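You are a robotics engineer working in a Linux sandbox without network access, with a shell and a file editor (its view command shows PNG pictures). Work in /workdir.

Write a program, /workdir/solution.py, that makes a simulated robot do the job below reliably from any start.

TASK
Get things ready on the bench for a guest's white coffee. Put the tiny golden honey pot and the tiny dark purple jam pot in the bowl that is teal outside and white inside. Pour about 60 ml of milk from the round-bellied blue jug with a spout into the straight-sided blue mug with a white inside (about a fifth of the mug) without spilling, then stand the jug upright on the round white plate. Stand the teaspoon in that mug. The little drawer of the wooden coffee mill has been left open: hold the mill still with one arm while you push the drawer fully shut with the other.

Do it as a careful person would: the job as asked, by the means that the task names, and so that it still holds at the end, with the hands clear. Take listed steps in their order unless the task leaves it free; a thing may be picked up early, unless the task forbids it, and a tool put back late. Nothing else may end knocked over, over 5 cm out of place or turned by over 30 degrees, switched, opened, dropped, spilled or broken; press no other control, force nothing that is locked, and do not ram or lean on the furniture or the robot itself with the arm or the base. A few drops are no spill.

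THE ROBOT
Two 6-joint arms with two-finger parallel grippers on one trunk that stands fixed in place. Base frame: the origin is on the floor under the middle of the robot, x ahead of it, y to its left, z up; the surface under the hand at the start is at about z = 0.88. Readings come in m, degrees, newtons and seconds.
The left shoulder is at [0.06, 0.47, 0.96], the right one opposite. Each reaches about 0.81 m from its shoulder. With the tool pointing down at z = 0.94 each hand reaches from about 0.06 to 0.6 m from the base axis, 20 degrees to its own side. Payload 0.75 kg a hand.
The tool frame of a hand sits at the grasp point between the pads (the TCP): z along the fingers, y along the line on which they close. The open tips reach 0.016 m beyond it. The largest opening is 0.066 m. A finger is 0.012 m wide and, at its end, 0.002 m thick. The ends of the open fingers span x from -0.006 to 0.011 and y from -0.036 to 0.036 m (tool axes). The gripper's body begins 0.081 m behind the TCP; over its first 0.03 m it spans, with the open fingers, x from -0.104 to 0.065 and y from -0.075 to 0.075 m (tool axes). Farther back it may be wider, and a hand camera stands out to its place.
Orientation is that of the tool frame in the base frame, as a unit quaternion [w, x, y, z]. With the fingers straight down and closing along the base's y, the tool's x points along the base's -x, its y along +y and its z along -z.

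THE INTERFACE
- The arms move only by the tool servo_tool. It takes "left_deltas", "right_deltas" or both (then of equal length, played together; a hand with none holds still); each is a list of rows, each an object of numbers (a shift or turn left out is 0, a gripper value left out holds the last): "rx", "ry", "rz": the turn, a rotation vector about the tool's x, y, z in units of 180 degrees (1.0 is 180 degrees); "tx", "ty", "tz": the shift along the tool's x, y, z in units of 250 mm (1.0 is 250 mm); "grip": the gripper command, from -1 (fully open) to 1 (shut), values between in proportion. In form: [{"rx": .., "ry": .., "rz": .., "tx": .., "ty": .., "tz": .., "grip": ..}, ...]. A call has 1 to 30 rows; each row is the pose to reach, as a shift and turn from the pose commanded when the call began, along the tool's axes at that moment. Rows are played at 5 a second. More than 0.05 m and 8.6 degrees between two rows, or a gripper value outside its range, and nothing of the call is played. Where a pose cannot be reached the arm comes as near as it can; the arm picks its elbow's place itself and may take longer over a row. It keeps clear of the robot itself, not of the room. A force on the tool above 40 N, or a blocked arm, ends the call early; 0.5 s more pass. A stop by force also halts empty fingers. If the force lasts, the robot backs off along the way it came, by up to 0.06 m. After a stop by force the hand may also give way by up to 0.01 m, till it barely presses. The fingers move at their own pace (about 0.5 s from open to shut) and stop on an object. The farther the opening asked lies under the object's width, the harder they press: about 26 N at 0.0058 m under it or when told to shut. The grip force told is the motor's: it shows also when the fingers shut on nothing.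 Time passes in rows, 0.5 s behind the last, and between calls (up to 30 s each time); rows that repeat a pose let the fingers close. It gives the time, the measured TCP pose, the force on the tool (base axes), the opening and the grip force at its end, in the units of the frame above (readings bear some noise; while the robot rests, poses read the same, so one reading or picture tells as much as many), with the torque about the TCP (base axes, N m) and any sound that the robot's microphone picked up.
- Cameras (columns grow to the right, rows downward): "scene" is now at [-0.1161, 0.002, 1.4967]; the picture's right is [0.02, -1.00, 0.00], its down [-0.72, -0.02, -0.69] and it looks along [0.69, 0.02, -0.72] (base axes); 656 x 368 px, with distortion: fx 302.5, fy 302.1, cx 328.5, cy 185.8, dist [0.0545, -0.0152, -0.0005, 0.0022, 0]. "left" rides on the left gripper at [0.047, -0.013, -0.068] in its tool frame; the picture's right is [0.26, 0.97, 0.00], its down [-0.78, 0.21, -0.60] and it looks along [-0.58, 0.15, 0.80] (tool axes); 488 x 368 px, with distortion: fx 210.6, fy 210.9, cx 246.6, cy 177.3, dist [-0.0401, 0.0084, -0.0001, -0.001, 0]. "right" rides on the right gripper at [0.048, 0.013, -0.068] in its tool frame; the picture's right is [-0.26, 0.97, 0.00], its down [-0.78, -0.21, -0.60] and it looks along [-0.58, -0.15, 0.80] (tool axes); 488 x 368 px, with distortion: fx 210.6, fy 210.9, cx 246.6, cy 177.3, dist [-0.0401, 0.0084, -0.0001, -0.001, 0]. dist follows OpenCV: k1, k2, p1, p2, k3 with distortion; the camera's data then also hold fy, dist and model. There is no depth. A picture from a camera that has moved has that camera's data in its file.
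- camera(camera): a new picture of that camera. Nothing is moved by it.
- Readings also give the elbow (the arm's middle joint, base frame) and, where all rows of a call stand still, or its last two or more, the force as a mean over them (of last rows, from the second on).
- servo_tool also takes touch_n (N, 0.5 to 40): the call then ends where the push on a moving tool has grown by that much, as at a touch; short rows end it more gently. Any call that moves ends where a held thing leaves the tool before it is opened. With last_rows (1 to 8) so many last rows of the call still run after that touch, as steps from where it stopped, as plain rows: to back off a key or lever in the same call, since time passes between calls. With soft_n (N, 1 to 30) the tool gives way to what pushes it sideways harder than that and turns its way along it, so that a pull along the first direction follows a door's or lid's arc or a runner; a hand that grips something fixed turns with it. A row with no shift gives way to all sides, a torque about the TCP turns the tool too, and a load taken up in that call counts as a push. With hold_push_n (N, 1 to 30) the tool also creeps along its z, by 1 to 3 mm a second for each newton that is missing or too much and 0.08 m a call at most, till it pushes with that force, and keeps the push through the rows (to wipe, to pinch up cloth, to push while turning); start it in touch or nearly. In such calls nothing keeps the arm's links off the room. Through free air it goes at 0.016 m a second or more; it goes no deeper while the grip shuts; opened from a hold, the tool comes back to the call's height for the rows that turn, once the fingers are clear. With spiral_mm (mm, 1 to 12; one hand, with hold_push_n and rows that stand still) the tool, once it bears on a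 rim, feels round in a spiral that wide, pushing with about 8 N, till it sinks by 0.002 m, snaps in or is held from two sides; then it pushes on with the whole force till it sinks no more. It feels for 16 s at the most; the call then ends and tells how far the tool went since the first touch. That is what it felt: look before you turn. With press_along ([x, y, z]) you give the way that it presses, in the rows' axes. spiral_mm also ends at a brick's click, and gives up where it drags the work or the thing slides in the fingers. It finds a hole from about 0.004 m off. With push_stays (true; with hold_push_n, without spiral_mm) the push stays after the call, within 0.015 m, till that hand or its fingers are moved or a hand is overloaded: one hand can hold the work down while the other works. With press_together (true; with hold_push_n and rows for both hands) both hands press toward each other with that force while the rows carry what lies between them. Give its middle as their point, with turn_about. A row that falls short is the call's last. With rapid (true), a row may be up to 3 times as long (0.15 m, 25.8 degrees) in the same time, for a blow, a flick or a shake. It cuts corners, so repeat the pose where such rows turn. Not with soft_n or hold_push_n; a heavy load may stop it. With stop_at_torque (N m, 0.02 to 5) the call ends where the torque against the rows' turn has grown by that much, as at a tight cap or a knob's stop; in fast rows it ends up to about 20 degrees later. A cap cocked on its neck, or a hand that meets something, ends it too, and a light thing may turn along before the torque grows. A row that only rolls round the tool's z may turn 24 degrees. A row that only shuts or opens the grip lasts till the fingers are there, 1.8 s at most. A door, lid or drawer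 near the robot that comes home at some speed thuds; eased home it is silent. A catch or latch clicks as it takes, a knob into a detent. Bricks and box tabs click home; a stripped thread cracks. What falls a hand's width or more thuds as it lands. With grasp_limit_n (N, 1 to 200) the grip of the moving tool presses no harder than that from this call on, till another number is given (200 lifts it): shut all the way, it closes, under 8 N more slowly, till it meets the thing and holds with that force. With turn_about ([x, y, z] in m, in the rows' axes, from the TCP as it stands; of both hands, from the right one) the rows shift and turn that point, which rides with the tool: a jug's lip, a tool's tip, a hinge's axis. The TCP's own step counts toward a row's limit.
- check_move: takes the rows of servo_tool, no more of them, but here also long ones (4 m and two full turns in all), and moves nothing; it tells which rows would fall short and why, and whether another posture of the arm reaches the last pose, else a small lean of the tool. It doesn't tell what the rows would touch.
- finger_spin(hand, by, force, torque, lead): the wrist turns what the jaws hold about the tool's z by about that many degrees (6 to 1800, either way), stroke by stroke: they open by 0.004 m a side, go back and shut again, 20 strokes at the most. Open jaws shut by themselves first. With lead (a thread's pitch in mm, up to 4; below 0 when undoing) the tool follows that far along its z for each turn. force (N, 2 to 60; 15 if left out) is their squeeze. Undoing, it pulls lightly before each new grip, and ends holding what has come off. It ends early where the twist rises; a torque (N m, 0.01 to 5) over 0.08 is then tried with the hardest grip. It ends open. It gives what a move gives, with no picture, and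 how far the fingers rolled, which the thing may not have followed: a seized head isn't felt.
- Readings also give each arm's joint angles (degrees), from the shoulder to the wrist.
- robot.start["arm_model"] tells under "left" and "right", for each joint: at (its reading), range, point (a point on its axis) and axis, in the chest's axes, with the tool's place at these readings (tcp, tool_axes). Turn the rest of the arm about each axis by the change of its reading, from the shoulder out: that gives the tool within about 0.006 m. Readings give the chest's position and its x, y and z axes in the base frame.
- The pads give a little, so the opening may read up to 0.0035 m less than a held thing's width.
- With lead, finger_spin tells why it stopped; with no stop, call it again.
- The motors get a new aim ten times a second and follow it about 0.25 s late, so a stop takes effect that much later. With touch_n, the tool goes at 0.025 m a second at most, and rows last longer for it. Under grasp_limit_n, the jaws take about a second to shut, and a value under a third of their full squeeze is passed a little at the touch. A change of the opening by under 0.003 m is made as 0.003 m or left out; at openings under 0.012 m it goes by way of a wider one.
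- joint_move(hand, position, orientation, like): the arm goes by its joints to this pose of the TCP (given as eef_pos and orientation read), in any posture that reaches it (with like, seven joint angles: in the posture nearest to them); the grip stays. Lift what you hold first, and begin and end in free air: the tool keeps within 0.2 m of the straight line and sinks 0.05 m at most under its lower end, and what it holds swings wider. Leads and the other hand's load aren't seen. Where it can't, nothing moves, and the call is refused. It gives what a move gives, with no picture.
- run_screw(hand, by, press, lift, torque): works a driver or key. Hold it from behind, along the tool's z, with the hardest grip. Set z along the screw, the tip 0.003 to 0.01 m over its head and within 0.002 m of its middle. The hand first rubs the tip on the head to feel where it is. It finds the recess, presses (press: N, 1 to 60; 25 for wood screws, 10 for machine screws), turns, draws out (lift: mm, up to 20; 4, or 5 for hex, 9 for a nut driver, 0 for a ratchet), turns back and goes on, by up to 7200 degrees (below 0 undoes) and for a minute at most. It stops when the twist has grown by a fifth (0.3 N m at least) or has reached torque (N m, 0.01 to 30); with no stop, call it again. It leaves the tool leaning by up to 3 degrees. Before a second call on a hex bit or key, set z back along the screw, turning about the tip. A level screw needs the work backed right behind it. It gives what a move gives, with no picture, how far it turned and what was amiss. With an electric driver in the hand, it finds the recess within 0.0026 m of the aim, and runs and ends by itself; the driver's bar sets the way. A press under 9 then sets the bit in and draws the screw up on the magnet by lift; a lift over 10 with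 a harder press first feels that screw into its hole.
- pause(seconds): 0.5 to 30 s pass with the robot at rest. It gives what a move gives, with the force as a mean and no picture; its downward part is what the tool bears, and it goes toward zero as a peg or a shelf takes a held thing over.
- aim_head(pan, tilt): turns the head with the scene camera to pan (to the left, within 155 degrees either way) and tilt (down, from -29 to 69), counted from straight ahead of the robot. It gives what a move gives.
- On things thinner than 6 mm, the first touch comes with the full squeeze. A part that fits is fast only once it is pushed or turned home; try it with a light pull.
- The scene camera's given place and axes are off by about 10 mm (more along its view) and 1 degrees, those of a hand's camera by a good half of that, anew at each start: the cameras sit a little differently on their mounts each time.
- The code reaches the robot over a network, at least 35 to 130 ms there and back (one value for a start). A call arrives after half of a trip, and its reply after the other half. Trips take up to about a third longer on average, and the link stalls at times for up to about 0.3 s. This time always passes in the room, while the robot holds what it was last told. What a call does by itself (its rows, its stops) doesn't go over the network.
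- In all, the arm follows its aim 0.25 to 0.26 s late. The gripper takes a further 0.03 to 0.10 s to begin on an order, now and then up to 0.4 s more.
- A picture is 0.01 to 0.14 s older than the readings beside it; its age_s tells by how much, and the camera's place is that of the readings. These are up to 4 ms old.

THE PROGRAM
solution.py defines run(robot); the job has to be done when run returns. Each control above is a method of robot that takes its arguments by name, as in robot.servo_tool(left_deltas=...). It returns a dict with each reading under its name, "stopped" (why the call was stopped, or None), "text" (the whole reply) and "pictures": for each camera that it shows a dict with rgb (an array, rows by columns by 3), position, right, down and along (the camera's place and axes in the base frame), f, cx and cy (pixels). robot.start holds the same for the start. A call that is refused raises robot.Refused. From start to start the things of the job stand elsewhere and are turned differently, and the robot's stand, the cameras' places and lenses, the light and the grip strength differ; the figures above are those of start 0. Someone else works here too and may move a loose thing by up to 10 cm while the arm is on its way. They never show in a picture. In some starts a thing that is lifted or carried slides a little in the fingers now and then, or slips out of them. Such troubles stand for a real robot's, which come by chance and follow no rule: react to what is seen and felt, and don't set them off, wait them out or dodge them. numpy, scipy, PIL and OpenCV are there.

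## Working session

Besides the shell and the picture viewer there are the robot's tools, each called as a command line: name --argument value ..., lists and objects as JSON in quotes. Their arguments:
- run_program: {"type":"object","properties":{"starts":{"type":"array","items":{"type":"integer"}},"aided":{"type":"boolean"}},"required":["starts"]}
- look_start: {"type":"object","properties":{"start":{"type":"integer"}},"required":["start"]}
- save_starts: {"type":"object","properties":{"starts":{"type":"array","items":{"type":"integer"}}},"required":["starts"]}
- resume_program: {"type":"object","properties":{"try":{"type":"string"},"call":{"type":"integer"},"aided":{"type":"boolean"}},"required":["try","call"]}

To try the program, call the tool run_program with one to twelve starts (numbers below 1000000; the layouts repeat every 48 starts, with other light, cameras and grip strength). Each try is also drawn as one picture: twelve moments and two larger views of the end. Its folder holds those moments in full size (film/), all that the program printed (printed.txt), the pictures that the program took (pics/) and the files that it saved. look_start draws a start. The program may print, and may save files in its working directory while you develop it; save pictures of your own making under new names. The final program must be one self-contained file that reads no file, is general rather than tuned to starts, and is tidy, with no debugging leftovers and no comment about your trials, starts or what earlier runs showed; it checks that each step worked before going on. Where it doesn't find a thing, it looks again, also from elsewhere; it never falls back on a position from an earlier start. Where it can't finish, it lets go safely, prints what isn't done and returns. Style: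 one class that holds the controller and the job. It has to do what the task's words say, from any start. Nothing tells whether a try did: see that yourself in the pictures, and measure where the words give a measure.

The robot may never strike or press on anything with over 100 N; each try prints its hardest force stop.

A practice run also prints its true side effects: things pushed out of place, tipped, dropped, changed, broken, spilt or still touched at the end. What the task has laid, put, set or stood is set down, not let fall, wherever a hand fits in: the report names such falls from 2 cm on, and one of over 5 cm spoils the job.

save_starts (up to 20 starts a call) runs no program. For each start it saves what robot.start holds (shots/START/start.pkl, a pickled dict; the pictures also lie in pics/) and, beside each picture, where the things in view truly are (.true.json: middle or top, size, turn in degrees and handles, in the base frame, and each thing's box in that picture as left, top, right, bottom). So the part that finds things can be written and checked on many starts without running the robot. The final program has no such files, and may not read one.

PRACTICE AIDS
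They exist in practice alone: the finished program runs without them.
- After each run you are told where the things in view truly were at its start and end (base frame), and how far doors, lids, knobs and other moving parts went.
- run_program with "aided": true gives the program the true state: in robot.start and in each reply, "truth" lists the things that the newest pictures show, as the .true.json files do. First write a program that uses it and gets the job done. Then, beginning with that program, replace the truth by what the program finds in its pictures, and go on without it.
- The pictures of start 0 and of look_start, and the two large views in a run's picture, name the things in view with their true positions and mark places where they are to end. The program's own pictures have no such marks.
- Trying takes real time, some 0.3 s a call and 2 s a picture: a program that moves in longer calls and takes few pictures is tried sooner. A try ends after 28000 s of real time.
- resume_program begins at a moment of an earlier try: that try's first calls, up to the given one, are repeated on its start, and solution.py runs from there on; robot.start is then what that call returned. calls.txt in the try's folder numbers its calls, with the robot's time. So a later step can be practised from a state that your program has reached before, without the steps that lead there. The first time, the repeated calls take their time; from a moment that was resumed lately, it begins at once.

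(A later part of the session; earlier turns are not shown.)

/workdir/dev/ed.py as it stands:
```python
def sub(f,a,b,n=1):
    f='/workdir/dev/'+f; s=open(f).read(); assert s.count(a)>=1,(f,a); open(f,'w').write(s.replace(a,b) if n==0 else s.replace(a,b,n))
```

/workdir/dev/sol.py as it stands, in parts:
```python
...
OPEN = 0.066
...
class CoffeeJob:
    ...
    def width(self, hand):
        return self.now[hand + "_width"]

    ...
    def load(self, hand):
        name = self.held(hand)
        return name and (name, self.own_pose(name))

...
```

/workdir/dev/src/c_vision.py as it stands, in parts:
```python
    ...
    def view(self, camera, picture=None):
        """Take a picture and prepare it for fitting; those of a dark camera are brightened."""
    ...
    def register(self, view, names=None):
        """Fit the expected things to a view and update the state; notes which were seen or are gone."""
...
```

```bash
cd /workdir/dev; sed -n 130,400p src/c_vision.py
```

```text
    def range_to(self, view, name, pose):
        """A thing's distance from the camera, for the order of drawing; flat things go first."""
        if name == "drawer":
            pose = pose @ shift(y=-0.05)
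        far = np.linalg.norm(pose[:2, 3] - view.pose[:2, 3])
        under = {"plate": 1.0, "bowl": 0.06, "spoon": 0.05}.get(name, 0.0)
        return -1.0 if self.things[name].holder in HANDS else far + under

    def scenery(self, view, names):
        """The outlines of these things from far to near, each with its range."""
        hulls = []
        for name in names:
            pose = self.pose(name)
            for hull in self.hulls(view, name, pose):
                hull.range = self.range_to(view, name, pose)
                hulls.append(hull)
        return sorted(hulls, key=lambda hull: -hull.range)

    def ranges(self, view, names):
        """For each pixel, the range of the nearest of these things."""
        hulls = self.scenery(view, names)
        return np.array([hull.range for hull in hulls] + [9.0], np.float32)[self.paint(hulls, view.size)]

    def match(self, view, hulls, reach, hidden):
        """Slide outlines over the picture to where they fit best.

        Gives the step in pixels, a score up to 1, the share and the pixels in sight, and the pixels explained.
        """
        coloured = [hull for hull in hulls if hull.colour != "any"]
        nothing = Record(step=np.zeros(2), score=0.0, share=0.0, area=0.0, explained=0.0)
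        if not coloured:
            return nothing
        pixels = np.concatenate([hull.pixels for hull in coloured])
        low, high = np.maximum(pixels.min(0), -150), np.minimum(pixels.max(0), np.add(view.size[::-1], 150))
        area = min(np.prod(high - low), 2 * sum(cv2.contourArea(np.float32(hull.pixels)) for hull in coloured))
        scale = min(1.0, 36 / np.sqrt(area + 1))
        origin, size, pad = low - 5 / scale, np.int32((high - low) * scale + 11), int(np.ceil(reach * scale))
        colours = np.array([hull.colour for hull in hulls] + ["none"])[self.paint(hulls, size[::-1], origin, scale)]
        body = (colours != "none") & (colours != "any")
        if not body.any():
            return nothing
        window = np.c_[np.eye(2) * scale, pad - origin * scale]

        def cut(image):
            return cv2.warpAffine(image, window, tuple(size + 2 * pad))

        def total(image, mask):
            return cv2.matchTemplate(image, np.float32(mask), cv2.TM_CCORR)

        clear = cut(np.uint8(~hidden)).astype(np.float32)
        score, weights, explained = 0.0, 0.0, 0.0
        for colour in np.unique(colours[body]):
            inside = colours == colour
            around = (cv2.dilate(np.uint8(inside), np.ones((7, 7))) > 0) & ~inside & (colours != "any")
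            amount = cut(view.maps[colour]) * clear
            found, visible = total(amount, inside), total(clear, inside)
            stray = (total(amount, around) + 0.03 * around.sum()) / (total(clear, around) + 0.06 * around.sum() + 1e-3)
            weight = inside.sum() ** 0.25
            score += weight * (found / (visible + 0.05 * inside.sum()) - stray)
            weights += weight
            explained += 2.5 * found - visible
        best = np.unravel_index(np.argmax(score), score.shape)
        in_sight = total(clear, body)[best]
        return Record(step=(np.array(best[::-1]) - pad) / scale, score=1.1 * score[best] / weights,
                      share=in_sight / body.sum(), area=in_sight / scale ** 2, explained=explained[best] / scale ** 2)

    def outline(self, view, hulls, hidden):
        """Points along the visible colour borders: hull, place in the room, pixel and normal."""
        labels = self.paint(hulls, view.size)
        colours = np.unique([hull.colour for hull in hulls] + ["none"], return_inverse=True)[1]
        rows = [np.zeros((0, 8))]
        for i, hull in enumerate(hulls):
            if hull.colour == "any":
                continue
            sides = np.roll(hull.pixels, -1, 0) - hull.pixels
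            lengths = np.hypot(*sides.T) + 1e-9
            marks = np.r_[0, np.cumsum(lengths)]
            along = np.arange(1.5, marks[-1], 3.0)
            side = np.searchsorted(marks, along) - 1
            share = ((along - marks[side]) / lengths[side])[:, None]
            pixels = hull.pixels[side] + sides[side] * share
            normals = sides[side][:, ::-1] * (1, -1) / lengths[side, None]
            points = hull.points[side] * (1 - share) + np.roll(hull.points, -1, 0)[side] * share
            found = np.c_[np.full(len(side), i), points, pixels, normals]
            found = found[((pixels > 4) & (pixels < np.add(view.size[::-1], -5))).all(1)]
            inner, outer = (tuple(np.int32(found[:, 4:6] + found[:, 6:] * step + 0.5).T[::-1]) for step in (-1, 1.6))
            rows.append(found[(colours[labels[inner]] == colours[i]) & (colours[labels[outer]] != colours[i])
                              & (labels[outer] < i) & ~hidden[outer]])
        rows = np.concatenate(rows)
        return rows[:, 0].astype(int), rows[:, 1:4], rows[:, 4:6], rows[:, 6:]

    def edges(self, view, colours, pixels, normals, reach):
        """Along each normal, the nearby edge where the colour ends, and the trust in it."""
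        steps = np.arange(-reach - 3, reach + 3.1, 0.5)
        lines = pixels[:, None] + normals[:, None] * steps[:, None]
        shade = sum(self.sample(view.shade, lines + side * normals[:, None, ::-1] * (1, -1)) for side in (-1, 0, 1)) / 3
        slope = np.linalg.norm(shade[:, 8:-4] - shade[:, 4:-8], axis=2)
        amount = np.zeros(lines.shape[:2])
        for colour in np.unique(colours):
            amount[colours == colour] = self.sample(view.maps[colour], lines[colours == colour])
        sums = np.cumsum(amount, 1)
        drop = (sums[:, 5:-7] - sums[:, :-12] - sums[:, 12:] + sums[:, 7:-5]) / 5
        steps, rows = steps[6:-6], np.arange(len(pixels))
        merit = np.minimum(slope, 1.5) * np.clip(drop + 0.15, 0, 0.7) * np.exp(-0.8 * (steps / reach) ** 2)
        best = np.clip(merit.argmax(1), 1, len(steps) - 2)
        for _ in range(2):
            best = np.clip(best + np.argmax([slope[rows, best + k] for k in (-1, 0, 1)], 0) - 1, 1, len(steps) - 2)
        before, peak, after = (slope[rows, best + k] for k in (-1, 0, 1))
        offset = steps[best] + 0.25 * np.clip((before - after) / np.minimum(before - 2 * peak + after, -1e-6), -1, 1)
        return pixels + normals * offset[:, None], ramp(peak, 0.15, 0.5) * ramp(drop[rows, best], 0.02, 0.35)

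    def slopes(self, view, names, points, normals):
        """How far points of things move along their picture normals with each entry of the state."""
        here = self.project(view, points)
        push = np.stack([((self.project(view, points + step * 1e-5) - here) * normals).sum(1) / 1e-5
                         for step in np.eye(3)], 1)
        push = np.c_[push, np.cross(points, push)]
        result = -push @ self.sensitivity(lambda: self.camera_pose(view), self.blocks_of(view.camera))
        for name in np.unique(names):
            if name == "fingers":
                own = self.sensitivity(lambda: self.tool(view.camera), self.blocks_of(view.camera))
            else:
                own = self.sensitivity(lambda: self.pose(name), self.blocks_of(name))
            result[names == name] += push[names == name] @ own
        return result

    def correct(self, view, prior, slopes, misses, weights, tolerance):
        """Robust Kalman step from the prior state; gives the new covariance and what is still missed."""
        misses = misses + slopes @ (self.state - prior)
        step = self.state - prior
        for width in (4, 2, 1.3, 1, 1):
            trust = weights / (1 + ((misses - slopes @ step) / (tolerance * width)) ** 2)
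            gain = np.eye(len(prior)) + self.covariance @ (slopes.T @ (slopes * trust[:, None]))
            step = np.linalg.solve(gain, self.covariance @ (slopes.T @ (trust * misses)))
        self.state = prior + step
        self.aim(view)
        return np.linalg.solve(gain, self.covariance), misses - slopes @ step

    def spot(self, view, names):
        """Match things near where they are expected: their marks in the picture, and those that are gone."""
        hidden = self.screen(view, fingers="fingers" not in names)
        ranges = self.ranges(view, self.known())
        marks, gone = [], []
        for name in names:
            if name == "fingers":
                groups = [(self.finger_hulls(view, side), hidden) for side in (1, -1)]
            else:
                hulls = self.scenery(view, ["mill", "drawer"] if name == "mill" else [name])
                groups = [(hulls, hidden | (ranges < min(hull.range for hull in hulls) - 1e-4))] if hulls else []
            for hulls, covered in groups:
                if not hulls:
                    continue
                point = np.mean([hull.points.mean(0) for hull in hulls[:1 if name == "fingers" else None]], 0)
                slopes = self.slopes(view, np.array([name] * 2), np.array([point] * 2), np.eye(2))
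                reach = np.clip(3 * np.sqrt(np.diag(slopes @ self.covariance @ slopes.T).max()) + 3, 5, 50)
                fit = self.match(view, hulls, reach, covered)
                if (fit.share > 0.3 or fit.area > 5000) and fit.score > 0.38:
                    size = np.ptp(np.concatenate([hull.pixels for hull in hulls]), axis=0).min()
                    marks.append(Record(name=name, slopes=slopes, step=fit.step, score=fit.score,
                                        spread=(1.5 + 0.03 * min(size, 150)) / fit.share))
                elif fit.share > 0.6 and fit.score < 0.25:
                    gone.append(name)
                self.debug("spot", view, name, fit.step.round(), round(fit.score, 2), round(fit.share, 2), round(reach))
        return marks, gone

    def fit(self, view, marks, prior):
        """Move the state from the prior to the marks, then to the edges; gives its covariance and how things fit."""
        self.state = prior.copy()
        spread = np.repeat([mark.spread for mark in marks], 2)
        self.correct(view, prior, np.concatenate([mark.slopes for mark in marks]),
                     np.concatenate([mark.step for mark in marks]), spread ** -2, 2 * spread)
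        spotted = [mark.name for mark in marks]
        spotted += ["drawer"] * ("mill" in spotted)
        hidden = self.screen(view, fingers="fingers" not in spotted)
        for reach in (8, 4, 3):
            if "fingers" in spotted:
                hulls = self.finger_hulls(view, 1) + self.finger_hulls(view, -1)
            else:
                hulls = self.scenery(view, [name for name in self.known() if name not in view.gone])
            for hull in hulls:
                hull.colour = hull.colour if hull.name in spotted else "any"
            index, points, pixels, normals = self.outline(view, hulls, hidden)
            if len(index) < 8:
                self.state = prior
                return self.covariance, {}
            owners, colours = (np.array([getattr(hull, key) for hull in hulls])[index] for key in ("name", "colour"))
            found, trust = self.edges(view, colours, pixels, normals, reach)
            noise = np.hypot(0.4, 0.4 * MM * view.lens["f"] / moved(view.back, points)[:, 2])
            names, group, counts = np.unique(owners, return_inverse=True, return_counts=True)
            weights = trust * np.minimum(0.5, 14 / counts[group]) / noise ** 2
            covariance, left = self.correct(view, prior, self.slopes(view, owners, points, normals),
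                                            ((found - self.project(view, points)) * normals).sum(1),
                                            weights, noise * (0.5 + reach / 4))
        shares = np.bincount(group, (trust > 0.2) & (np.abs(left) < 2 * noise + 0.5)) / counts
        return (covariance + covariance.T) / 2, dict(zip(names[counts > 8].tolist(), shares[counts > 8]))

    def register(self, view, names=None):
        """Fit the expected things to a view and update the state; notes which were seen or are gone."""
        if names is None:
            names = [name for name in self.known() if self.things[name].holder in (None,) + HANDS]
        prior = self.state.copy()
        self.aim(view)
        marks, view.gone = self.spot(view, names)
        view.seen = {}
        while marks:
            covariance, seen = self.fit(view, marks, prior)
            misfits = [mark for mark in marks if seen.get(mark.name, 1) < np.clip(1 - mark.score, 0.2, 0.35)]
            if not misfits:
                self.covariance, view.seen = covariance, seen
                break
            worst = min(misfits, key=lambda mark: mark.score)
            marks, self.state = [mark for mark in marks if mark is not worst], prior
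            view.gone.append(worst.name)
        self.aim(view)
        self.debug("register", view)
        return view

    def calibrate(self, view):
        """Find where a hand's camera sits from its open fingers, unless that is known or they fit badly.

        A lit finger may be as grey as the floor, so several bounds of what counts as dark are tried.
        """
        if view.camera in self.uncalibrated and self.width(view.camera) > 0.9 * OPEN:
            before = best = Record(fit=0.75, state=self.state, covariance=self.covariance)
            for dark in view.maps["darks"]:
                self.state, self.covariance, view.maps["dark"] = before.state.copy(), before.covariance.copy(), dark
                fit = self.register(view, ["fingers"]).seen.get("fingers", 0)
                if fit > best.fit:
                    best = Record(fit=fit, state=self.state, covariance=self.covariance)
                    self.uncalibrated.discard(view.camera)
            self.state, self.covariance = best.state, best.covariance
            self.aim(view)

    def find_slid_jug(self, view):
        """Fit the jug anew whose handle has slid along the fingers and swung between them; gives how well it fits."""
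        tool, hidden = self.tool(view.camera), self.screen(view)
        state, covariance = self.state, self.covariance

        def matched(pose, reach):
            fit = self.match(view, self.hulls(view, "jug", pose), reach, hidden)
            step = np.r_[fit.step, 0] * (view.back @ pose @ shift(z=0.07))[2, 3] / view.lens["f"]
            return Record(pose=shift(*view.pose[:3, :3] @ step) @ pose, score=fit.score)

        def fitted(pose):
            self.state, self.covariance = state.copy(), covariance.copy()
            self.assume("jug", np.linalg.inv(tool) @ pose, 5, 6, holder=view.camera)
            self.register(view, ["jug"])
            self.loosen("jug", 3, 3)
            return self.register(view, ["jug"]).seen.get("jug", 0) + matched(self.pose("jug"), 0).score

        bend, along, swing = grid((1, 2, 3), np.array([-25, -12, 0, 12]) * MM, np.arange(-70, 21, 10) * DEG)
        pinched = np.array(JUG_HANDLE)[np.int32(bend)] * MM
        turned = shift(*-self.own_pose("jug")[:3, 3]) @ self.own_pose("jug")
        poses = tool @ shift(TIP[0], 0, along) @ turn("y", swing) @ turned @ shift(*-pinched.T)
        guesses = sorted((matched(pose, 30) for pose in poses), key=lambda guess: -guess.score)[:16]
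        fitted(max([self.pose("jug")] + [guess.pose for guess in guesses], key=fitted))
        return view.seen.get("jug", 0)

    def others(self, name):
        return [other for other in self.known() if name not in (other, self.things[other].holder)]

    def misleading(self, view, name):
        """The pixels that tell nothing about a thing: the robot's, and those of things that look alike."""
        self.aim(view)
        alike = [other for other in self.others(name) if name == "spoon" or {name, other} == {"jug", "mug"}]
        return self.screen(view) | (cv2.dilate(np.uint8(self.ranges(view, alike) < 9), np.ones((5, 5))) > 0)

    def trial(self, views, name):
        """A function that matches a standing thing to the views at a place and heading, and tells how it fits."""
        thing = self.things[name]
        pieces = thing.pieces[:6] if name == "mill" else thing.pieces
```

```bash
cd /workdir/dev; cat src/d_motion.py
```

```text
    # ------------------------------------------------------------------ clearance

    def arm_balls(self, hand, q, width, load=None):
        """Centres and radii of balls that cover an arm; those of its load and its fingers come first."""
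        base = self.base(hand)
        elbow, tool = self.links(base, q + self.state[self.slot[hand + " joints"]])
        carried, own = (self.things[load[0]].balls, load[1]) if load else (np.zeros((0, 4)), np.eye(4))
        finger = FINGER_BALLS + (0, width / 2, 0, 0)
        balls = np.r_[finger, finger * (1, -1, 1, 1), HAND_BALLS]
        along = np.arange(6)[:, None] / 6
        upper = base[:3, 3] + (elbow[..., None, :3, 3] - base[:3, 3]) * along[2:]
        fore = moved(elbow, along * (0, 0, FOREARM))
        centres = [moved(tool @ own, carried[:, :3]), moved(tool, balls[:, :3]), fore, upper]
        return np.concatenate(centres, -2), np.r_[carried[:, 3], balls[:, 3], LINK_RADII]

    def distance(self, points, names, clutter=True):
        """Distance from points to the named things and to the clutter on the bench."""
        result = np.full(points.shape[:-1], 1.0, np.float32)
        points = points.astype(np.float32)
        if clutter and self.clutter is not None:
            cells = np.clip(np.int32((points[..., :2] - self.clutter.origin) / self.clutter.cell + 0.5),
                            0, np.array(self.clutter.gap.shape) - 1)
            gap = self.clutter.gap[cells[..., 0], cells[..., 1]]
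            result = np.hypot(gap, np.maximum(points[..., 2] - BENCH - self.clutter.height, 0))
        for name in names:
            pose = self.pose(name).astype(np.float32)
            local = (points - pose[:3, 3]) @ pose[:3, :3]
            close = np.abs(local).max(-1) < (0.32 if name == "mill" else 0.19)
            x, y, z = local[close].T
            for cx, cy, hx, hy, rounding, low, high, wall in self.things[name].solids.astype(np.float32):
                side = np.hypot(np.maximum(np.abs(x - cx) - hx, 0), np.maximum(np.abs(y - cy) - hy, 0)) - rounding
                side = np.maximum(side, -side - wall) if wall else side
                rise = np.maximum(low - z, z - high)
                gap = np.hypot(np.maximum(side, 0), np.maximum(rise, 0)) + np.minimum(np.maximum(side, rise), 0)
                result[close] = np.minimum(result[close], gap)
        return result

    def map_clutter(self, view):
        """Mark the parts of the bench on which something other than the things of the job lies."""
        cell, origin = 0.005, np.array([0.1, -0.8])
        xs, ys = origin[0] + cell * np.arange(150), origin[1] + cell * np.arange(320)
        places = np.c_[grid(xs, ys).T, np.full(len(xs) * len(ys), BENCH + 0.02)]
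        pixels = self.project(view, places).reshape(len(xs), len(ys), 2)
        explained = cv2.dilate(np.uint8(self.ranges(view, self.known()) < 9), np.ones((9, 9))) > 0
        odd = self.sample(np.float32((view.maps["bench"] < 0.3) & ~explained & ~self.screen(view)), pixels) > 0.5
        self.bench_front = min([self.bench_front] + [self.pose(name)[0, 3] for name in self.known()
                                                     if self.things[name].holder is None])
        odd[xs < self.bench_front] = False
        odd = cv2.morphologyEx(np.uint8(odd), cv2.MORPH_OPEN, np.ones((4, 4)))
        self.clutter = Record(origin=origin, cell=cell, height=0.055,
                              gap=cv2.distanceTransform(1 - odd, cv2.DIST_L2, 5) * cell - 0.002)
        self.debug("clutter")

    def clearance(self, hand, poses, opening, load=None, near=(), later=()):
        """The smallest gap round an arm at each tool pose; a joint near its stop counts as a small gap.

        load is a held thing's name with its pose in the tool frame. The fingers and the load may
        touch what is named in near, which may include "bench". later holds tool poses at
        which the other arm is going to be, if not where it is.
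        """
        q = self.solve(hand, poses)
        reached = ~np.isnan(q[..., 0])
        result, q = np.full(reached.shape, -1.0), q[reached]
        if not len(q):
            return result
        load = load and (load[0], np.broadcast_to(load[1], poses.shape)[reached])
        centres, radii = self.arm_balls(hand, q, opening, load)
        count = len(radii) - len(HAND_BALLS) - len(LINK_RADII)
        names = [name for name in self.known()
                 if self.things[name].holder not in HANDS and (load is None or name != load[0])]
        gaps = np.c_[self.distance(centres[:, :count], [name for name in names if name not in near]),
                     self.distance(centres[:, count:], names)]
        above = centres[..., 2] - BENCH
        above[:, :count] += "bench" in near
        gaps = np.minimum(gaps, above) - radii
        other = HANDS[hand == "left"]
        for posture in self.solve(other, later) if len(later) else [self.joints(other)]:
            for centre, radius in zip(*self.arm_balls(other, posture, self.width(other), self.load(other))):
                if np.linalg.norm(centres[:, -12] - centre, axis=-1).min() < 0.45:
                    gaps = np.minimum(gaps, np.linalg.norm(centres - centre, axis=-1) - radii - radius - 0.015)
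        stops = np.minimum(q - JOINT_LOW, JOINT_HIGH - q) * (0.1, 0.1, 0.06, 0.1, 0.14, 0.1)
        result[reached] = np.minimum(gaps.min(-1), stops.min(-1))
        return result

    def load(self, hand):
        name = self.held(hand)
        return name and (name, self.own_pose(name))

    # ------------------------------------------------------------------ moving

    @staticmethod
    def line(start, goal, step=0.01):
        """Tool poses along the straight way, without its start."""
        length, angle = apart(start, goal)
        count = int(max(length, 0.16 * angle) / step) + 1
        shares = np.arange(1, count + 1)[:, None] / count
        poses = shift(*(start[:3, 3] + shares * (goal - start)[:3, 3]).T)
        swing = Rotation.from_matrix(goal[:3, :3] @ start[:3, :3].T).as_rotvec()
        poses[:, :3, :3] = Rotation.from_rotvec(shares * swing).as_matrix() @ start[:3, :3]
        return poses

    def route(self, hand, goal, upright=False):
        """A free way of the tool to a pose; with upright the tool turns about the vertical only.

        A load is kept over the bench where that can be done.
        """
        start, load = self.tool(hand, np.clip(self.joints(hand), JOINT_LOW + DEG, JOINT_HIGH - DEG)), self.load(hand)
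        opening = max(self.width(hand), self.opening[hand])
        ends = np.array([start, goal])
        end_gaps = self.clearance(hand, ends, opening, load)

        def passable(poses, margin):
            away = np.linalg.norm(poses[:, None, :3, 3] - ends[:, :3, 3], axis=-1)
            needed = np.minimum((end_gaps - 0.003 + 0.2 * away).min(1), margin)
            return self.clearance(hand, poses, opening, load) > np.maximum(needed, -0.03)

        def leg(first, last):
            """The straight way, or where the joints can't follow that, the way on which they turn evenly."""
            poses = self.line(first, last)
            q = self.solve(hand, np.r_[first[None], poses])
            if np.abs(np.diff(q, axis=0)).max() < 25 * DEG:
                return poses
            if not upright and not np.isnan(q[[0, -1]]).any():
                return self.tool(hand, np.linspace(q[0], q[-1], int(np.abs(q[-1] - q[0]).max() / (2 * DEG)) + 2)[1:])

        nodes = np.array([start, goal, shift(z=0.06) @ start, shift(z=0.06) @ goal])
        for margin, count, scatter in ((0.025, 60, 1.0), (0.022, 300, 1.4), (0.018, 600, 1.8), (0.013, 800, 2.0),
                                       (0.008, 800, 2.5)):
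            straight = self.line(start, goal, 0.003)
            picks = self.random.integers(len(straight), size=count)
            extra = straight[picks]
            swings = self.random.normal(size=(count, 3)) * scatter * ((0, 0, 0.5) if upright else (0.25, 0.25, 0.5))
            swings[:, 2] += 2 * np.pi * picks / len(straight) * self.random.choice((-1, 0, 0, 1), count) * (scatter > 1)
            extra[:, :3, :3] = Rotation.from_rotvec(swings).as_matrix() @ extra[:, :3, :3]
            extra[:, :3, 3] += self.random.normal(size=(count, 3)) * scatter * 0.05 + (0, 0, 0.04 * scatter)
            inward = (SHOULDER[hand] - extra[:, :3, 3])[:, :2]
            extra[:, :2, 3] += inward * self.random.random((count, 1)) * 0.1 * scatter
            nodes = np.concatenate([nodes, extra[passable(extra, margin) & (extra[:, 0, 3] > 0.16)]])
            lengths, angles = apart(nodes[:, None], nodes[None])
            q = self.solve(hand, nodes)
            strokes = np.nan_to_num(np.abs(q[:, None] - q).max(-1), nan=9.0)
            costs = np.maximum(lengths, 0.3 * angles) + 0.05 * strokes + 0.02
            if load:
                overhang = ramp((nodes @ load[1])[:, 0, 3] - self.bench_front, 0.06, -0.03)
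                costs += 0.5 * costs * (overhang[:, None] + overhang)
            costs[(strokes > 150 * DEG) | (angles > 170 * DEG)] = np.inf if upright else 3.0
            cleared = {}
            for _ in range(200):
                totals, before = dijkstra(costs, indices=1, return_predecessors=True)
                if np.isinf(totals[0]):
                    break
                path, node = [], 0
                while node != 1:
                    edge = (node, before[node])
                    if edge not in cleared:
                        poses = leg(*nodes[list(edge)])
                        if poses is None or not passable(poses, margin).all():
                            costs[edge] = costs[edge[::-1]] = np.inf
                            break
                        cleared[edge] = poses
                    path.append(cleared[edge])
                    node = edge[1]
                else:
                    return np.concatenate(path)
        raise RuntimeError(f"the {hand} arm has no free way")

    def lag(self, hand, q, rising):
        """How far from their command friction and weight leave the joints, by the way they last turned."""
        elbow, tool = self.links(np.eye(4), q)
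        lever = np.hypot(*(tool @ shift(z=-0.12))[:2, 3]) + 0.6 * np.hypot(*elbow[:2, 3])
        usual = np.where(rising, (-0.22, 0.15, 0, -0.22, -0.22, -0.22),
                         (0.22, 0.5 + 3.5 * lever, 0.8, 0.22, 0.22, 0.22))
        return usual * DEG + np.where(rising, *self.trim[hand])

    def place_joints(self, hand, q):
        """Go to joint angles by the robot's own joint move, which also sets the command anew."""
        pose = self.read_tool(hand, q)
        self.now = self.robot.joint_move(
            hand=hand, position=pose[:3, 3].tolist(),
            orientation=np.roll(Rotation.from_matrix(pose[:3, :3]).as_quat(), 1).tolist(),
            like=np.insert(q * SENSE[hand] / DEG, 2, 0).tolist())
        self.command[hand] = self.joints(hand) if self.now["stopped"] else q

    def play(self, hand, commands):
        """Send joint commands as rows of tool poses; after a stop the arm is left at ease where it is."""
        for part in np.split(commands, range(30, len(commands), 30)):
            steps = np.linalg.inv(self.read_tool(hand, self.command[hand])) @ self.read_tool(hand, part)
            values = np.c_[steps[:, :3, 3] / 0.25, Rotation.from_matrix(steps[:, :3, :3]).as_rotvec() / np.pi,
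                           np.full(len(part), 1 - 2 * self.opening[hand] / OPEN)]
            rows = [dict(zip(("tx", "ty", "tz", "rx", "ry", "rz", "grip"), row)) for row in values.tolist()]
            self.now = self.robot.servo_tool(**{hand + "_deltas": rows})
            self.command[hand], stopped = part[-1], self.now["stopped"]
            if stopped:
                q = self.joints(hand)
                self.place_joints(hand, q - (self.lag(hand, q, True) + self.lag(hand, q, False)) / 2)
                raise RuntimeError(f"the {hand} arm was {stopped.split(';')[0]}")

    def take_turns(self, start, wanted):
        """Joint angles along a way on which a stretched arm never lifts its shoulder while its elbow bends.

        With a heavy load, the friction of that move reads as a force that stops the arm.
        """
        steps, nod = [start], 0.15 * DEG
        for i, q in enumerate(wanted):
            change = q - steps[-1]
            if steps[-1][2] > self.stretched or change[1] > 0 or change[2] < -nod:
                steps.append(q)
            elif np.abs(change).max() > 2 * DEG or i == len(wanted) - 1:
                for goal in np.linspace(steps[-1], q, int(change[2] / (3.5 * DEG)) + 2)[1:]:
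                    lifted = goal - nod * np.eye(6)[1]
                    lifted[2] = min(steps[-1][2], goal[2]) - nod
                    steps += [lifted, lifted, goal, goal]
        return np.array(steps[1:])

    def lead(self, hand, wanted, pace):
        """Move through joint angles, leading each joint by its lag."""
        if self.held(hand) == "jug":
            wanted = self.take_turns(self.joints(hand), wanted)
        commands, rising, anchor = [self.command[hand]], self.rising[hand], self.joints(hand)
        for q in wanted:
            moving = np.abs(q - anchor) > 0.1 * DEG
            rising, anchor = np.where(moving, q > anchor, rising), np.where(moving, q, anchor)
            commands.append(q - self.lag(hand, q, rising))
        commands = np.array(commands)
        given, true = self.read_tool(hand, commands), self.tool(hand, np.r_[self.joints(hand)[None], wanted])
        strokes = np.abs(np.diff(commands, axis=0)).max(1)
        efforts = [strokes / (13 * DEG), 1.5 * (strokes == 0)]
        for poses, share in ((given, 1.0), (true, pace)):
            lengths, angles = apart(poses[1:], poses[:-1])
            efforts += [lengths / (0.045 * share), angles / (7.8 * DEG * share)]
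        efforts = np.r_[0, np.cumsum(np.max(efforts, 0) + 1e-6)]
        marks = np.linspace(0, efforts[-1], int(efforts[-1]) + 2)[1:]
        if len(marks) > 3:
            marks = np.r_[0.4 * marks[0], marks[:-1], 0.3 * marks[-2] + 0.7 * marks[-1], marks[-1]]
        self.rising[hand] = rising
        self.play(hand, np.array([np.interp(marks, efforts, joint) for joint in commands.T]).T)

    def follow(self, hand, path, pace=1.0, free=True):
        """Move along true tool poses. In free air the lag is learned, and a stop by friction is gone through slowly."""
        wanted = self.solve(hand, path)
        if np.isnan(wanted).any():
            raise RuntimeError(f"the {hand} arm does not reach")
        for stops in range(3):
            try:
                self.lead(hand, wanted, pace / (1 + stops))
                break
            except RuntimeError as trouble:
                if stops == 2 or not free or "force" not in str(trouble) or self.joints(hand)[2] > 50 * DEG:
                    raise
                self.stretched = 52 * DEG
                wanted = wanted[np.abs(wanted - self.joints(hand)).max(1).argmin():]
        if free:
            rising, misses = self.rising[hand], np.clip(self.joints(hand) - wanted[-1], -1.5 * DEG, 1.5 * DEG)
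            self.trim[hand] = np.clip(self.trim[hand] + [misses * rising, misses * ~rising], -3.5 * DEG, 3.5 * DEG)

    def settle(self, hand, goal, tolerance):
        """Take out what is left between the tool and its goal, unless the bench holds the fingertips up."""
        tolerance += 0.0015 * ramp(self.joints(hand)[2], 60 * DEG, 35 * DEG)
        for _ in range(3):
            tool = self.tool(hand)
            if self.now[hand + "_ft_force"][2] > 14 and (tool @ shift(*TIP))[2, 3] < BENCH + 0.008:
                goal = shift(z=max(tool[2, 3] - goal[2, 3], 0)) @ goal
            length, angle = apart(tool, goal)
            if max(length, 0.08 * angle) < tolerance:
                break
            self.follow(hand, goal[None])
        self.debug("settle", hand, ((self.tool(hand) - goal)[:3, 3] / MM).round(1), (self.trim[hand] / DEG).round(1).tolist())

    def slide(self, hand, goal, pace, free=True):
        """Move straight toward a tool pose."""
        self.follow(hand, self.line(self.tool(hand), goal, 0.003), pace, free)

    def reach(self, hand, goal, tolerance=0.0015):
        self.slide(hand, goal, 0.4)
        self.settle(hand, goal, tolerance)

    def withdraw(self, hand):
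        """Draw the fingers back along themselves, as far as the arm can."""
        path = self.tool(hand) @ shift(z=-np.arange(1, 15) * 0.005)
        path = path[np.cumsum(np.isnan(self.solve(hand, path)[:, 0])) == 0]
        if len(path):
            self.follow(hand, path, 0.4, free=False)

    def travel(self, hand, goal, tolerance=0.008):
        """Move to a tool pose by a free way.

        The jug tips no more than at the ends, and goes gently, in short stretches with its hold felt after each.
        """
        load = self.held(hand)
        path = self.route(hand, goal, upright=load == "jug")
        for stretch in np.array_split(path, len(path) // 7 + 1 if load == "jug" else 1):
            self.follow(hand, stretch, {None: 1.0, "jug": 0.5}.get(load, 0.75))
            if load:
                self.check_load(hand)
        self.settle(hand, goal, tolerance)

    def grip(self, hand, opening):
        self.opening[hand] = opening
        self.play(hand, self.command[hand][None])

    @staticmethod
    def lookout(hand, closer=0.0):
        """Where a hand waits: out of the head's sight, with its camera on the middle of the bench."""
        side = 1 if hand == "left" else -1
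        return shift(0.27, (0.36 - closer) * side, BENCH + 0.29) @ pointing((150 * closer - 62) * DEG * side, 18 * DEG)

    def park(self, hand, closer=0.0):
        """Go to the lookout; a hand with the jug goes near it and keeps the jug upright."""
        goal, load = self.lookout(hand, closer), self.load(hand)
        if load and load[0] == "jug":
            goals = self.tool_for("jug", shift(0.3, goal[1, 3], BENCH + 0.1) @ turn("z", np.arange(12) * 30 * DEG))
            goal = goals[self.merit(hand, goals, self.clearance(hand, goals, self.width(hand), load)).argmax()]
        if apart(self.tool(hand), goal)[0] > 0.05:
            self.travel(hand, goal, 0.05)
        if not load and self.opening[hand] < OPEN:
            self.grip(hand, OPEN)
```

```bash
cd /workdir/dev; python3 - <<'E'
import pickle,numpy as np
A=pickle.load(open('fing_old.pkl','rb'));B=pickle.load(open('fing_2.pkl','rb'))
print(len(B))
d={k:np.linalg.norm((A[k]['state']-B[k]['state'])[:3]) for k in A}
for k in sorted(d,key=lambda k:-d[k])[:22]:
    print(k,round(d[k],1),[(l[0],l[1].tolist()) for l in B[k]['all']])
S=np.array([B[k]['state'] for k in B if B[k]['seen']>0.75]); print(S.mean(0).round(2),S.std(0).round(2),S.min(0).round(1),S.max(0).round(1))
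print(sorted(np.round(S[:,2],1))[-10:],sorted(np.round(S[:,2],1))[:10])
E
cat src/b_state.py | sed -n 1,70p
```

```text
458
('221', 'right') 19.0 [(0.3, [-1.1, 11.0, -0.2]), (0.9, [-6.8, 9.6, 17.9]), (0.0, [0.0, 0.0, 0.0])]
('5031', 'right') 18.0 [(0.53, [-0.2, -3.1, 17.8]), (0.53, [-0.2, -3.1, 17.8]), (0.52, [-0.6, -2.8, 16.7])]
('5047', 'right') 14.7 [(0.65, [-0.4, 1.1, 14.6]), (0.0, [0.0, 0.0, 0.0]), (0.0, [0.0, 0.0, 0.0])]
('5078', 'right') 8.3 [(0.89, [-4.3, -6.6, -4.8]), (1.0, [-2.2, -4.9, -12.7]), (1.0, [-2.1, -4.9, -12.7])]
('278', 'right') 8.3 [(0.91, [-1.9, -0.9, -2.4]), (1.0, [0.4, 1.1, -10.1]), (1.0, [0.4, 1.1, -10.1])]
('16', 'right') 8.1 [(0.9, [-1.1, 3.1, -5.7]), (1.0, [1.1, 5.1, -13.2]), (1.0, [1.1, 5.1, -13.2])]
('5056', 'right') 7.8 [(0.91, [0.8, 1.4, -7.8]), (1.0, [3.1, 3.3, -15.0]), (1.0, [3.1, 3.3, -15.0])]
('5064', 'right') 7.0 [(0.91, [0.7, -2.8, 4.0]), (1.0, [2.9, -1.1, -2.4]), (1.0, [2.9, -1.1, -2.4])]
('5095', 'right') 7.0 [(0.9, [1.4, -4.7, 2.9]), (0.99, [3.7, -3.1, -3.5]), (0.99, [3.7, -3.1, -3.5])]
('256', 'right') 6.9 [(0.91, [4.2, -3.2, -0.3]), (0.99, [6.4, -1.5, -6.5]), (0.99, [6.4, -1.4, -6.6])]
('12', 'right') 6.9 [(0.91, [0.4, -5.8, -1.3]), (1.0, [2.5, -4.3, -7.7]), (0.99, [2.5, -4.3, -7.7])]
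('5081', 'right') 6.5 [(0.86, [5.2, -6.8, 1.4]), (0.91, [7.3, -5.3, -4.5]), (0.92, [7.2, -5.2, -4.5])]
('2', 'right') 0.9 [(0.97, [7.4, 0.8, -0.2]), (1.0, [7.7, 1.1, -1.0]), (1.0, [7.7, 1.1, -1.0])]
('58', 'right') 0.8 [(0.81, [-7.5, 2.2, -7.7]), (0.98, [-7.5, 2.5, -8.4]), (0.49, [0.4, -4.1, 16.1])]
('234', 'right') 0.3 [(0.91, [1.2, -5.0, 1.5]), (0.97, [1.1, -5.0, 1.7]), (0.85, [1.1, -4.9, 1.4])]
('5098', 'right') 0.2 [(0.92, [-0.9, -0.8, -3.9]), (0.98, [-0.9, -0.7, -4.1]), (0.92, [-0.9, -0.7, -4.1])]
('288', 'right') 0.2 [(0.99, [2.5, 1.5, 0.2]), (1.0, [2.5, 1.6, 0.1]), (1.0, [2.5, 1.6, 0.1])]
('243', 'right') 0.1 [(0.98, [2.3, -1.8, 0.3]), (0.99, [2.3, -1.8, 0.2]), (0.99, [2.3, -1.8, 0.2])]
('5019', 'right') 0.1 [(0.98, [-2.2, -5.5, -6.3]), (0.98, [-2.3, -5.5, -6.3]), (0.91, [-2.2, -5.5, -6.3])]
('238', 'right') 0.1 [(0.98, [-1.7, 2.5, -2.3]), (0.98, [-1.7, 2.4, -2.2]), (0.98, [-1.8, 2.4, -2.2])]
('5079', 'right') 0.1 [(0.99, [2.7, 2.2, 2.3]), (1.0, [2.7, 2.2, 2.3]), (1.0, [2.7, 2.2, 2.3])]
('23', 'right') 0.1 [(0.97, [-1.9, -2.1, -6.2]), (1.0, [-1.9, -2.1, -6.2]), (0.97, [-1.9, -2.1, -6.2])]
[ 0.02  0.8   1.07  0.03 -0.    0.01] [3.39 3.34 6.82 0.12 0.16 0.31] [-10.1  -8.9 -19.6  -0.4  -0.4  -1. ] [11.9 11.4 21.4  0.4  0.4  0.9]
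[np.float64(15.2), np.float64(15.2), np.float64(15.6), np.float64(16.1), np.float64(16.5), np.float64(16.8), np.float64(17.3), np.float64(17.9), np.float64(19.0), np.float64(21.4)] [np.float64(-19.6), np.float64(-18.4), np.float64(-15.4), np.float64(-15.4), np.float64(-15.0), np.float64(-14.2), np.float64(-13.8), np.float64(-13.6), np.float64(-13.5), np.float64(-13.2)]
class CoffeeJob:
    """The controller and the job."""

    def __init__(self, robot):
        self.robot = robot
        self.now = robot.start
        self.random = np.random.default_rng(0)
        self.things = thing_models()
        self.clutter = None
        self.bench_front = np.inf
        self.gain = {}
        self.bench_colour = {}
        self.mount = {}
        self.last_view = {}
        self.uncalibrated = set(HANDS)
        self.doubted = set()
        self.missed = {}
        self.troubled = False
        self.command = {}
        self.opening = {hand: OPEN for hand in HANDS}
        self.holds = {}
        self.rising = {hand: np.ones(6, bool) for hand in HANDS}
        self.trim = {hand: np.zeros((2, 6)) for hand in HANDS}
        self.stretched = 43 * DEG
        self.poured = Record(ml=0.0, last=0.0, tilt=46 * DEG)

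        def spread(shift_mm, turn_deg):
            return np.r_[np.broadcast_to(shift_mm, 3) * MM, np.broadcast_to(turn_deg, 3) * DEG]

        blocks = {"scene": spread((6, 6, 12), 0.8)}
        for hand in HANDS:
            blocks[hand] = spread((4.5, 4.5, 7), 0.5)
            blocks[hand + " base"] = spread(2.5, 0.5)
            blocks[hand + " joints"] = np.array([0.8, 0.7, 0.8, 2.5, 1.8, 1.5]) * DEG
        for name, thing in self.things.items():
            blocks[name] = spread(1, 1)
            thing.pose, thing.holder = None, None
        self.slot = {name: np.arange(6 * i, 6 * i + 6) for i, name in enumerate(blocks)}
        self.state = np.zeros(6 * len(blocks))
        self.covariance = np.diag(np.concatenate(list(blocks.values())) ** 2)

    # ------------------------------------------------------------------ kinematics and state

    def joints(self, hand):
        return np.delete(self.now[hand + "_joint angles"], 2) * DEG * SENSE[hand]

    def width(self, hand):
        return self.now[hand + "_width"]

    @staticmethod
    def links(base, q):
        """Elbow frame and tool pose of an arm that stands on a base pose."""
        elbow = base @ turn("z", q[..., 0]) @ turn("y", q[..., 1] + ELBOW_SET) @ shift(z=UPPER_ARM)
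        elbow = elbow @ turn("y", q[..., 2] - ELBOW_SET)
        wrist = elbow @ shift(z=FOREARM) @ turn("z", q[..., 3]) @ turn("y", q[..., 4])
        return elbow, wrist @ turn("z", q[..., 5]) @ shift(z=HAND)

    def read_tool(self, hand, q):
        """Tool pose as the robot itself reckons it."""
        return self.links(shift(*SHOULDER[hand]), q)[1]

    def base(self, hand):
        return shift(*SHOULDER[hand]) @ nudge(self.state[self.slot[hand + " base"]])

    def tool(self, hand, q=None):
        """True tool pose at the joint readings q, by the calibration so far."""
        q = self.joints(hand) if q is None else q
        return self.links(self.base(hand), q + self.state[self.slot[hand + " joints"]])[1]

    def solve(self, hand, poses):
```

```bash
cd /workdir/dev; cat > e_tmp.py <<'E'
from ed import sub
sub('src/c_vision.py','''        A lit finger may be as grey as the floor, so several bounds of what counts as dark are tried.
        """
        if view.camera in self.uncalibrated and self.width(view.camera) > 0.9 * OPEN:
            before = best = Record(fit=0.75, state=self.state, covariance=self.covariance)
            for dark in view.maps["darks"]:
                self.state, self.covariance, view.maps["dark"] = before.state.copy(), before.covariance.copy(), dark
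                fit = self.register(view, ["fingers"]).seen.get("fingers", 0)
                if fit > best.fit:
''','''        A lit face of a finger may be as grey as the floor, so what counts as dark is widened while they fit.
        """
        if view.camera in self.uncalibrated and self.width(view.camera) > 0.9 * OPEN:
            before = best = Record(fit=0.75, state=self.state, covariance=self.covariance)
            for dark in view.maps["darks"]:
                self.state, self.covariance, view.maps["dark"] = before.state.copy(), before.covariance.copy(), dark
                fit = self.register(view, ["fingers"]).seen.get("fingers", 0)
                if fit < before.fit:
                    break
                if fit > best.fit:
''')
E
PYTHONPATH=. python3 e_tmp.py; cat src/e_handling.py
```

```text
    # ------------------------------------------------------------------ finding, picking and placing

    def glance(self, *needed):
        """Check the things' places with the head's camera, and survey the bench if anything is amiss."""
        if not set(needed) <= set(self.known()) or self.troubled or self.register(self.view("scene")).gone:
            self.survey(*needed)

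    def survey(self, *needed):
        """Bring the things' places up to date; look again, from elsewhere, for needed ones that are missing."""
        free, self.troubled = [hand for hand in HANDS if self.held(hand) is None], False
        for name in self.doubted:
            self.search([self.view("scene")], name)
        for pan, tilt, closer in ((0, 46, 0.0), (20, 50, 0.12), (-20, 50, 0.2)):
            for hand in HANDS:
                self.park(hand, closer * (hand in free))
            if np.abs(np.subtract(self.now["head pan, tilt"], (pan, tilt))).max() > 1:
                self.now = self.robot.aim_head(pan=pan, tilt=tilt)
            for name in self.doubted:
                self.things[name].pose = None
            self.doubted.clear()
            views = [self.view(camera) for camera in ["scene"] + free]
            self.locate(views)
            if self.known():
                self.map_clutter(views[0])
            self.debug("places")
            missing = [name for name in needed if name not in self.known()]
            if not missing:
                return
        raise RuntimeError("cannot find the " + " and the ".join(missing))

    def look(self, hand, name=None, doubt_mm=2.0, loads=True, insist=True):
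        """Fit a hand's near view to the thing that it goes for, and with loads anew to what the hands carry.

        With insist, the step is broken off if that thing is gone.
        """
        if name is not None:
            self.loosen(name, (doubt_mm, doubt_mm, 0), (0, 0, doubt_mm / 3 * (self.things[name].turns > 1)))
        for load in filter(None, map(self.held, HANDS * loads)):
            self.loosen(load, 2, (1.5, 2.5, 1.5))
        view = self.register(self.view(hand))
        if self.held(hand) == "jug":
            self.check_slide(view)
        if insist and name in view.gone:
            self.miss(name)
        return view

    def check_slide(self, view):
        """Follow the jug if the fingers or their camera tell that it has moved in them; break off if that is far."""
        hand, hold, before = view.camera, self.holds[view.camera], self.own_pose("jug")
        pried = self.width(hand) > hold.width + PRIED
        cover = self.match(view, self.hulls(view, "jug", self.pose("jug")), 0, self.screen(view)).score
        if hold.width < HANDLE_WIDTH and (pried or cover < 0.28 and view.seen.get("jug", 0) < 0.4):
            if self.find_slid_jug(view) < 0.7 and not pried:
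                self.assume("jug", before, 2, 2, holder=hand)
        hold.width = self.width(hand) if pried else hold.width
        length, angle = apart(np.linalg.inv(self.own_pose("jug")), hold.grasp)
        if length > 0.01 or angle > (8 if pried else 16) * DEG:
            self.debug("note", "slid", round(length, 4), round(angle / DEG), view.seen)
            hold.grasp, hold.slid = np.linalg.inv(self.own_pose("jug")), True
            raise RuntimeError("the jug has slid in the fingers")

    def miss(self, name):
        """Break off for a thing that isn't seen in its place, unless a search has already confirmed that place."""
        place, before = self.pose(name)[:3, 3], self.missed.get(name, np.inf)
        self.missed[name] = place
        if np.linalg.norm(place - before) > 0.015:
            self.doubted.add(name)
            raise RuntimeError(f"the {name} is not where it was")

    def grasp_gaps(self, hand, poses, opening, near):
        """The least clearance at tool poses and on the way in to them."""
        gaps = self.clearance(hand, poses, opening, near=near)
        for back in (0.03, 0.065):
            good = gaps > 0
            gaps[good] = np.minimum(gaps[good], self.clearance(hand, poses[good] @ shift(z=-back), opening, near=near))
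        return gaps

    def load_gaps(self, hand, name, grasps, stations, opening):
        """The least clearance of each grasp (rows) for each series (columns) of stations of the held thing."""
        gaps = np.ones((len(grasps), len(stations)))
        owns = np.broadcast_to(np.linalg.inv(grasps)[:, None], gaps.shape + (4, 4))
        for station in np.moveaxis(stations, 1, 0):
            good = gaps > 0
            poses = (station @ grasps[:, None])[good]
            gaps[good] = np.minimum(gaps[good], self.clearance(hand, poses, opening, (name, owns[good])))
        return gaps

    def merit(self, hand, poses, gaps):
        """How good tool poses are: room enough, an elbow that isn't stretched and a short way there."""
        q = np.nan_to_num(self.solve(hand, poses), nan=-9.0)
        strokes = np.abs(q - self.joints(hand)).max(-1)
        return np.minimum(gaps, ROOM) - 0.001 * strokes - 0.012 * ramp(q[..., 2], 46 * DEG, 22 * DEG)

    def grasp_merits(self, hand, name, stands, grip):
        """The merit of each of a grip's grasps (columns) on a thing at each of some poses (rows)."""
        poses = stands[:, None] @ grip.grasps
        gaps = self.grasp_gaps(hand, poses, grip.opening, (name, "bench"))
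        return np.where(gaps > 0, self.merit(hand, poses, gaps) - grip.costs, -1)

    def place_merits(self, hand, name, grasps, place):
        """The merit of each grasp (rows) for each of a place's goals (columns)."""
        goals = self.frame(place.holder) @ place.goals
        poses = goals @ grasps[:, None]
        gaps = self.load_gaps(hand, name, grasps, shift(z=place.above) @ goals[:, None], place.opening)
        free = gaps > 0
        gaps[free] = np.minimum(gaps[free], self.grasp_gaps(hand, poses[free], place.opening, (name, "bench")))
        return np.where(gaps > 0, self.merit(hand, poses, gaps) - place.costs, -1)

    def choose_grasp(self, name, grip, place):
        """The merit, hand and grasp that suit best, both where a thing is and at the place where it is to go."""
        options = []
        for hand in HANDS:
            merits = self.grasp_merits(hand, name, self.pose(name)[None], grip)[0]
            best = np.argsort(-merits)[:30]
            merits = merits[best] + self.place_merits(hand, name, grip.grasps[best], place).max(1, initial=-1)
            options.append((merits.max(), hand, grip.grasps[best[merits.argmax()]]))
        return max(options, key=lambda option: option[0])

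    def clasp(self, hand, name, grasp, grip):
        """Go in to a grasp by sight and close the fingers on the thing."""
        if self.held(hand):
            raise RuntimeError(f"the {hand} hand still holds the {self.held(hand)}")
        self.opening[hand] = grip.opening
        self.travel(hand, self.pose(name) @ grasp @ shift(z=-0.065))
        if name not in self.look(hand, name, 8.0).seen:
            self.miss(name)
        for back in (0.03, 0.0):
            goal = self.pose(name) @ grasp @ shift(z=-back)
            aside = np.linalg.inv(self.tool(hand)) @ goal
            if np.hypot(*aside[:2, 3]) > 0.003:
                self.reach(hand, goal @ shift(z=-aside[2, 3]), tolerance=0.002)
            self.reach(hand, goal)
            self.look(hand, name, 1.5, insist=back > 0)
        self.settle(hand, self.pose(name) @ grasp, 0.002)
        self.grip(hand, 0.0)
        self.debug("note", "gripped", name, self.width(hand), self.now[hand + "_gripper_force"])
        if not grip.widths[0] < self.width(hand) < grip.widths[1]:
            self.grip(hand, grip.opening)
            self.doubted.add(name)
            raise RuntimeError(f"the {name} is not between the fingers")

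    def lift_off(self, hand):
        """Raise a thing that has just been grasped; first draw it out from under whatever overhangs it."""
        length, heading = grid((0.0, 0.015, 0.03), np.arange(12) * 30 * DEG)
        share, height = np.array([(0.5, 0), (1, 0), (1, 0.01), (1, 0.02), (1, 0.03), (1, 0.045)]).T[..., None]
        poses = shift(share * length * np.cos(heading), share * length * np.sin(heading), height) @ self.tool(hand)
        gaps = self.clearance(hand, poses, self.width(hand), self.load(hand), near=("bench",)).clip(max=0.008)
        best = 0
        if gaps[:, 0].min() < min(gaps[0, 0] - 0.002, 0.003):
            best = np.argmax(gaps[0] + gaps[1:].min(0) - 0.1 * length)
            self.debug("note", "lift off", self.held(hand), length[best], round(heading[best] / DEG), gaps[:, 0].round(3), gaps[:, best].round(3))
            self.slide(hand, shift(z=0.003) @ poses[1, best], 0.15, free=False)
        self.slide(hand, poses[4, best], 0.3)

    def pick(self, hand, name, grasp, grip):
        """Take a thing, lift it off and see how it sits in the hand."""
        self.clasp(hand, name, grasp, grip)
        self.things[name].taken_from = self.pose(name)[:3, 3]
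        own = np.linalg.inv(self.tool(hand)) @ self.pose(name)
        self.assume(name, own, (1, 2, 1), 1.5, holder=hand)
        self.holds[hand] = Record(least=grip.widths[0], width=self.width(hand), grasp=np.linalg.inv(own), slid=False)
        self.lift_off(hand)
        self.check_load(hand)
        self.look(hand)

    def check_load(self, hand):
        """Feel by the fingers' opening whether what they hold has slipped out, or the jug has slid."""
        if self.width(hand) < self.holds[hand].least:
            raise RuntimeError(f"the {self.held(hand)} has slipped out")
        if self.held(hand) == "jug" and self.width(hand) > self.holds[hand].width + PRIED:
            self.look(hand)

    def tool_for(self, name, pose):
        """The tool pose that puts a held thing at a pose."""
        return pose @ np.linalg.inv(self.own_pose(name))

    def lower(self, name, place):
        """Carry a held thing to the best of a place's goals and lower it by sight till it rests; gives that goal."""
        hand = self.things[name].holder
        merits = self.place_merits(hand, name, np.linalg.inv(self.own_pose(name))[None], place)[0]
        if merits.max(initial=-1) < -0.5:
            raise RuntimeError(f"there is no room to set the {name} down")

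        def over(height):
            return self.tool_for(name, shift(z=height) @ self.frame(place.holder) @ place.goals[merits.argmax()])

        self.travel(hand, over(place.above))
        self.look(hand, place.holder, 8.0)
        self.settle(hand, over(place.above), 0.004)
        self.reach(hand, over(0.012), tolerance=0.003)
        self.look(hand, place.holder)
        self.settle(hand, over(0.012), 0.0015)
        self.check_load(hand)
        self.slide(hand, over(-0.002), 0.12, free=False)
        return place.goals[merits.argmax()]

    def release(self, name, place):
        hand, pose = self.things[name].holder, np.linalg.inv(self.frame(place.holder)) @ self.pose(name)
        self.debug("note", "set down", name, (pose[:3, 3] / MM).round(1), pose[:3, 2].round(2))
        self.grip(hand, place.opening)
        self.assume(name, pose, (3, 3, 1), (1, 1, 3), place.holder)
        self.withdraw(hand)

    def set_down(self, name, place):
        self.lower(name, place)
        self.release(name, place)

    def move(self, name, grip, place):
        """Take a thing, unless it is in a hand already, and set it down at a place."""
        if self.things[name].holder not in HANDS:
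            merit, hand, grasp = self.choose_grasp(name, grip, place)
            self.debug("note", "choose", name, hand, round(merit, 4), (grasp[:3, 2]).round(2), (grasp[:3, 0]).round(2))
            if merit < -0.5:
                raise RuntimeError(f"no hand has room to move the {name}")
            self.pick(hand, name, grasp, grip)
        hand = self.things[name].holder
        self.set_down(name, place)
        return hand

    def bench_place(self, name, opening):
        """Free places on the bench round a thing; nearer ones cost less."""
        steps = np.array([-105, -70, -45, -30, -15, 0, 15, 30, 45, 70, 105]) * MM
        x, y, heading = grid(steps, steps, np.arange(18) * 20 * DEG)
        thing = self.things[name]
        here = thing.taken_from if thing.holder in HANDS else self.pose(name)[:3, 3]
        goals = shift(here[0] + x, here[1] + y, BENCH) @ turn("z", heading)
        centres = moved(goals, thing.balls[:, :3])
        gaps = (self.distance(centres, self.others(name)) - thing.balls[:, 3]).min(1)
        inside = np.median(centres[..., 0], 1) - self.bench_front
        free = (gaps > 0.012) & (inside > -0.005)
        costs = 0.04 * np.hypot(x, y) + 0.004 * ramp(gaps, 0.03, 0.012) + 0.004 * ramp(inside, 0.02, -0.005)
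        return Record(holder=None, goals=goals[free], costs=costs[free], above=0.04, opening=opening)

    def rearrange(self, name, grip, merits):
        """Move a thing on the bench to where it has the best merits for what comes next."""
        place = self.bench_place(name, grip.opening)
        place.costs = place.costs - 2 * merits(place.goals)
        best = np.argsort(place.costs)[:80]
        place.goals, place.costs = place.goals[best], place.costs[best]
        self.look(self.move(name, grip, place), name)
```

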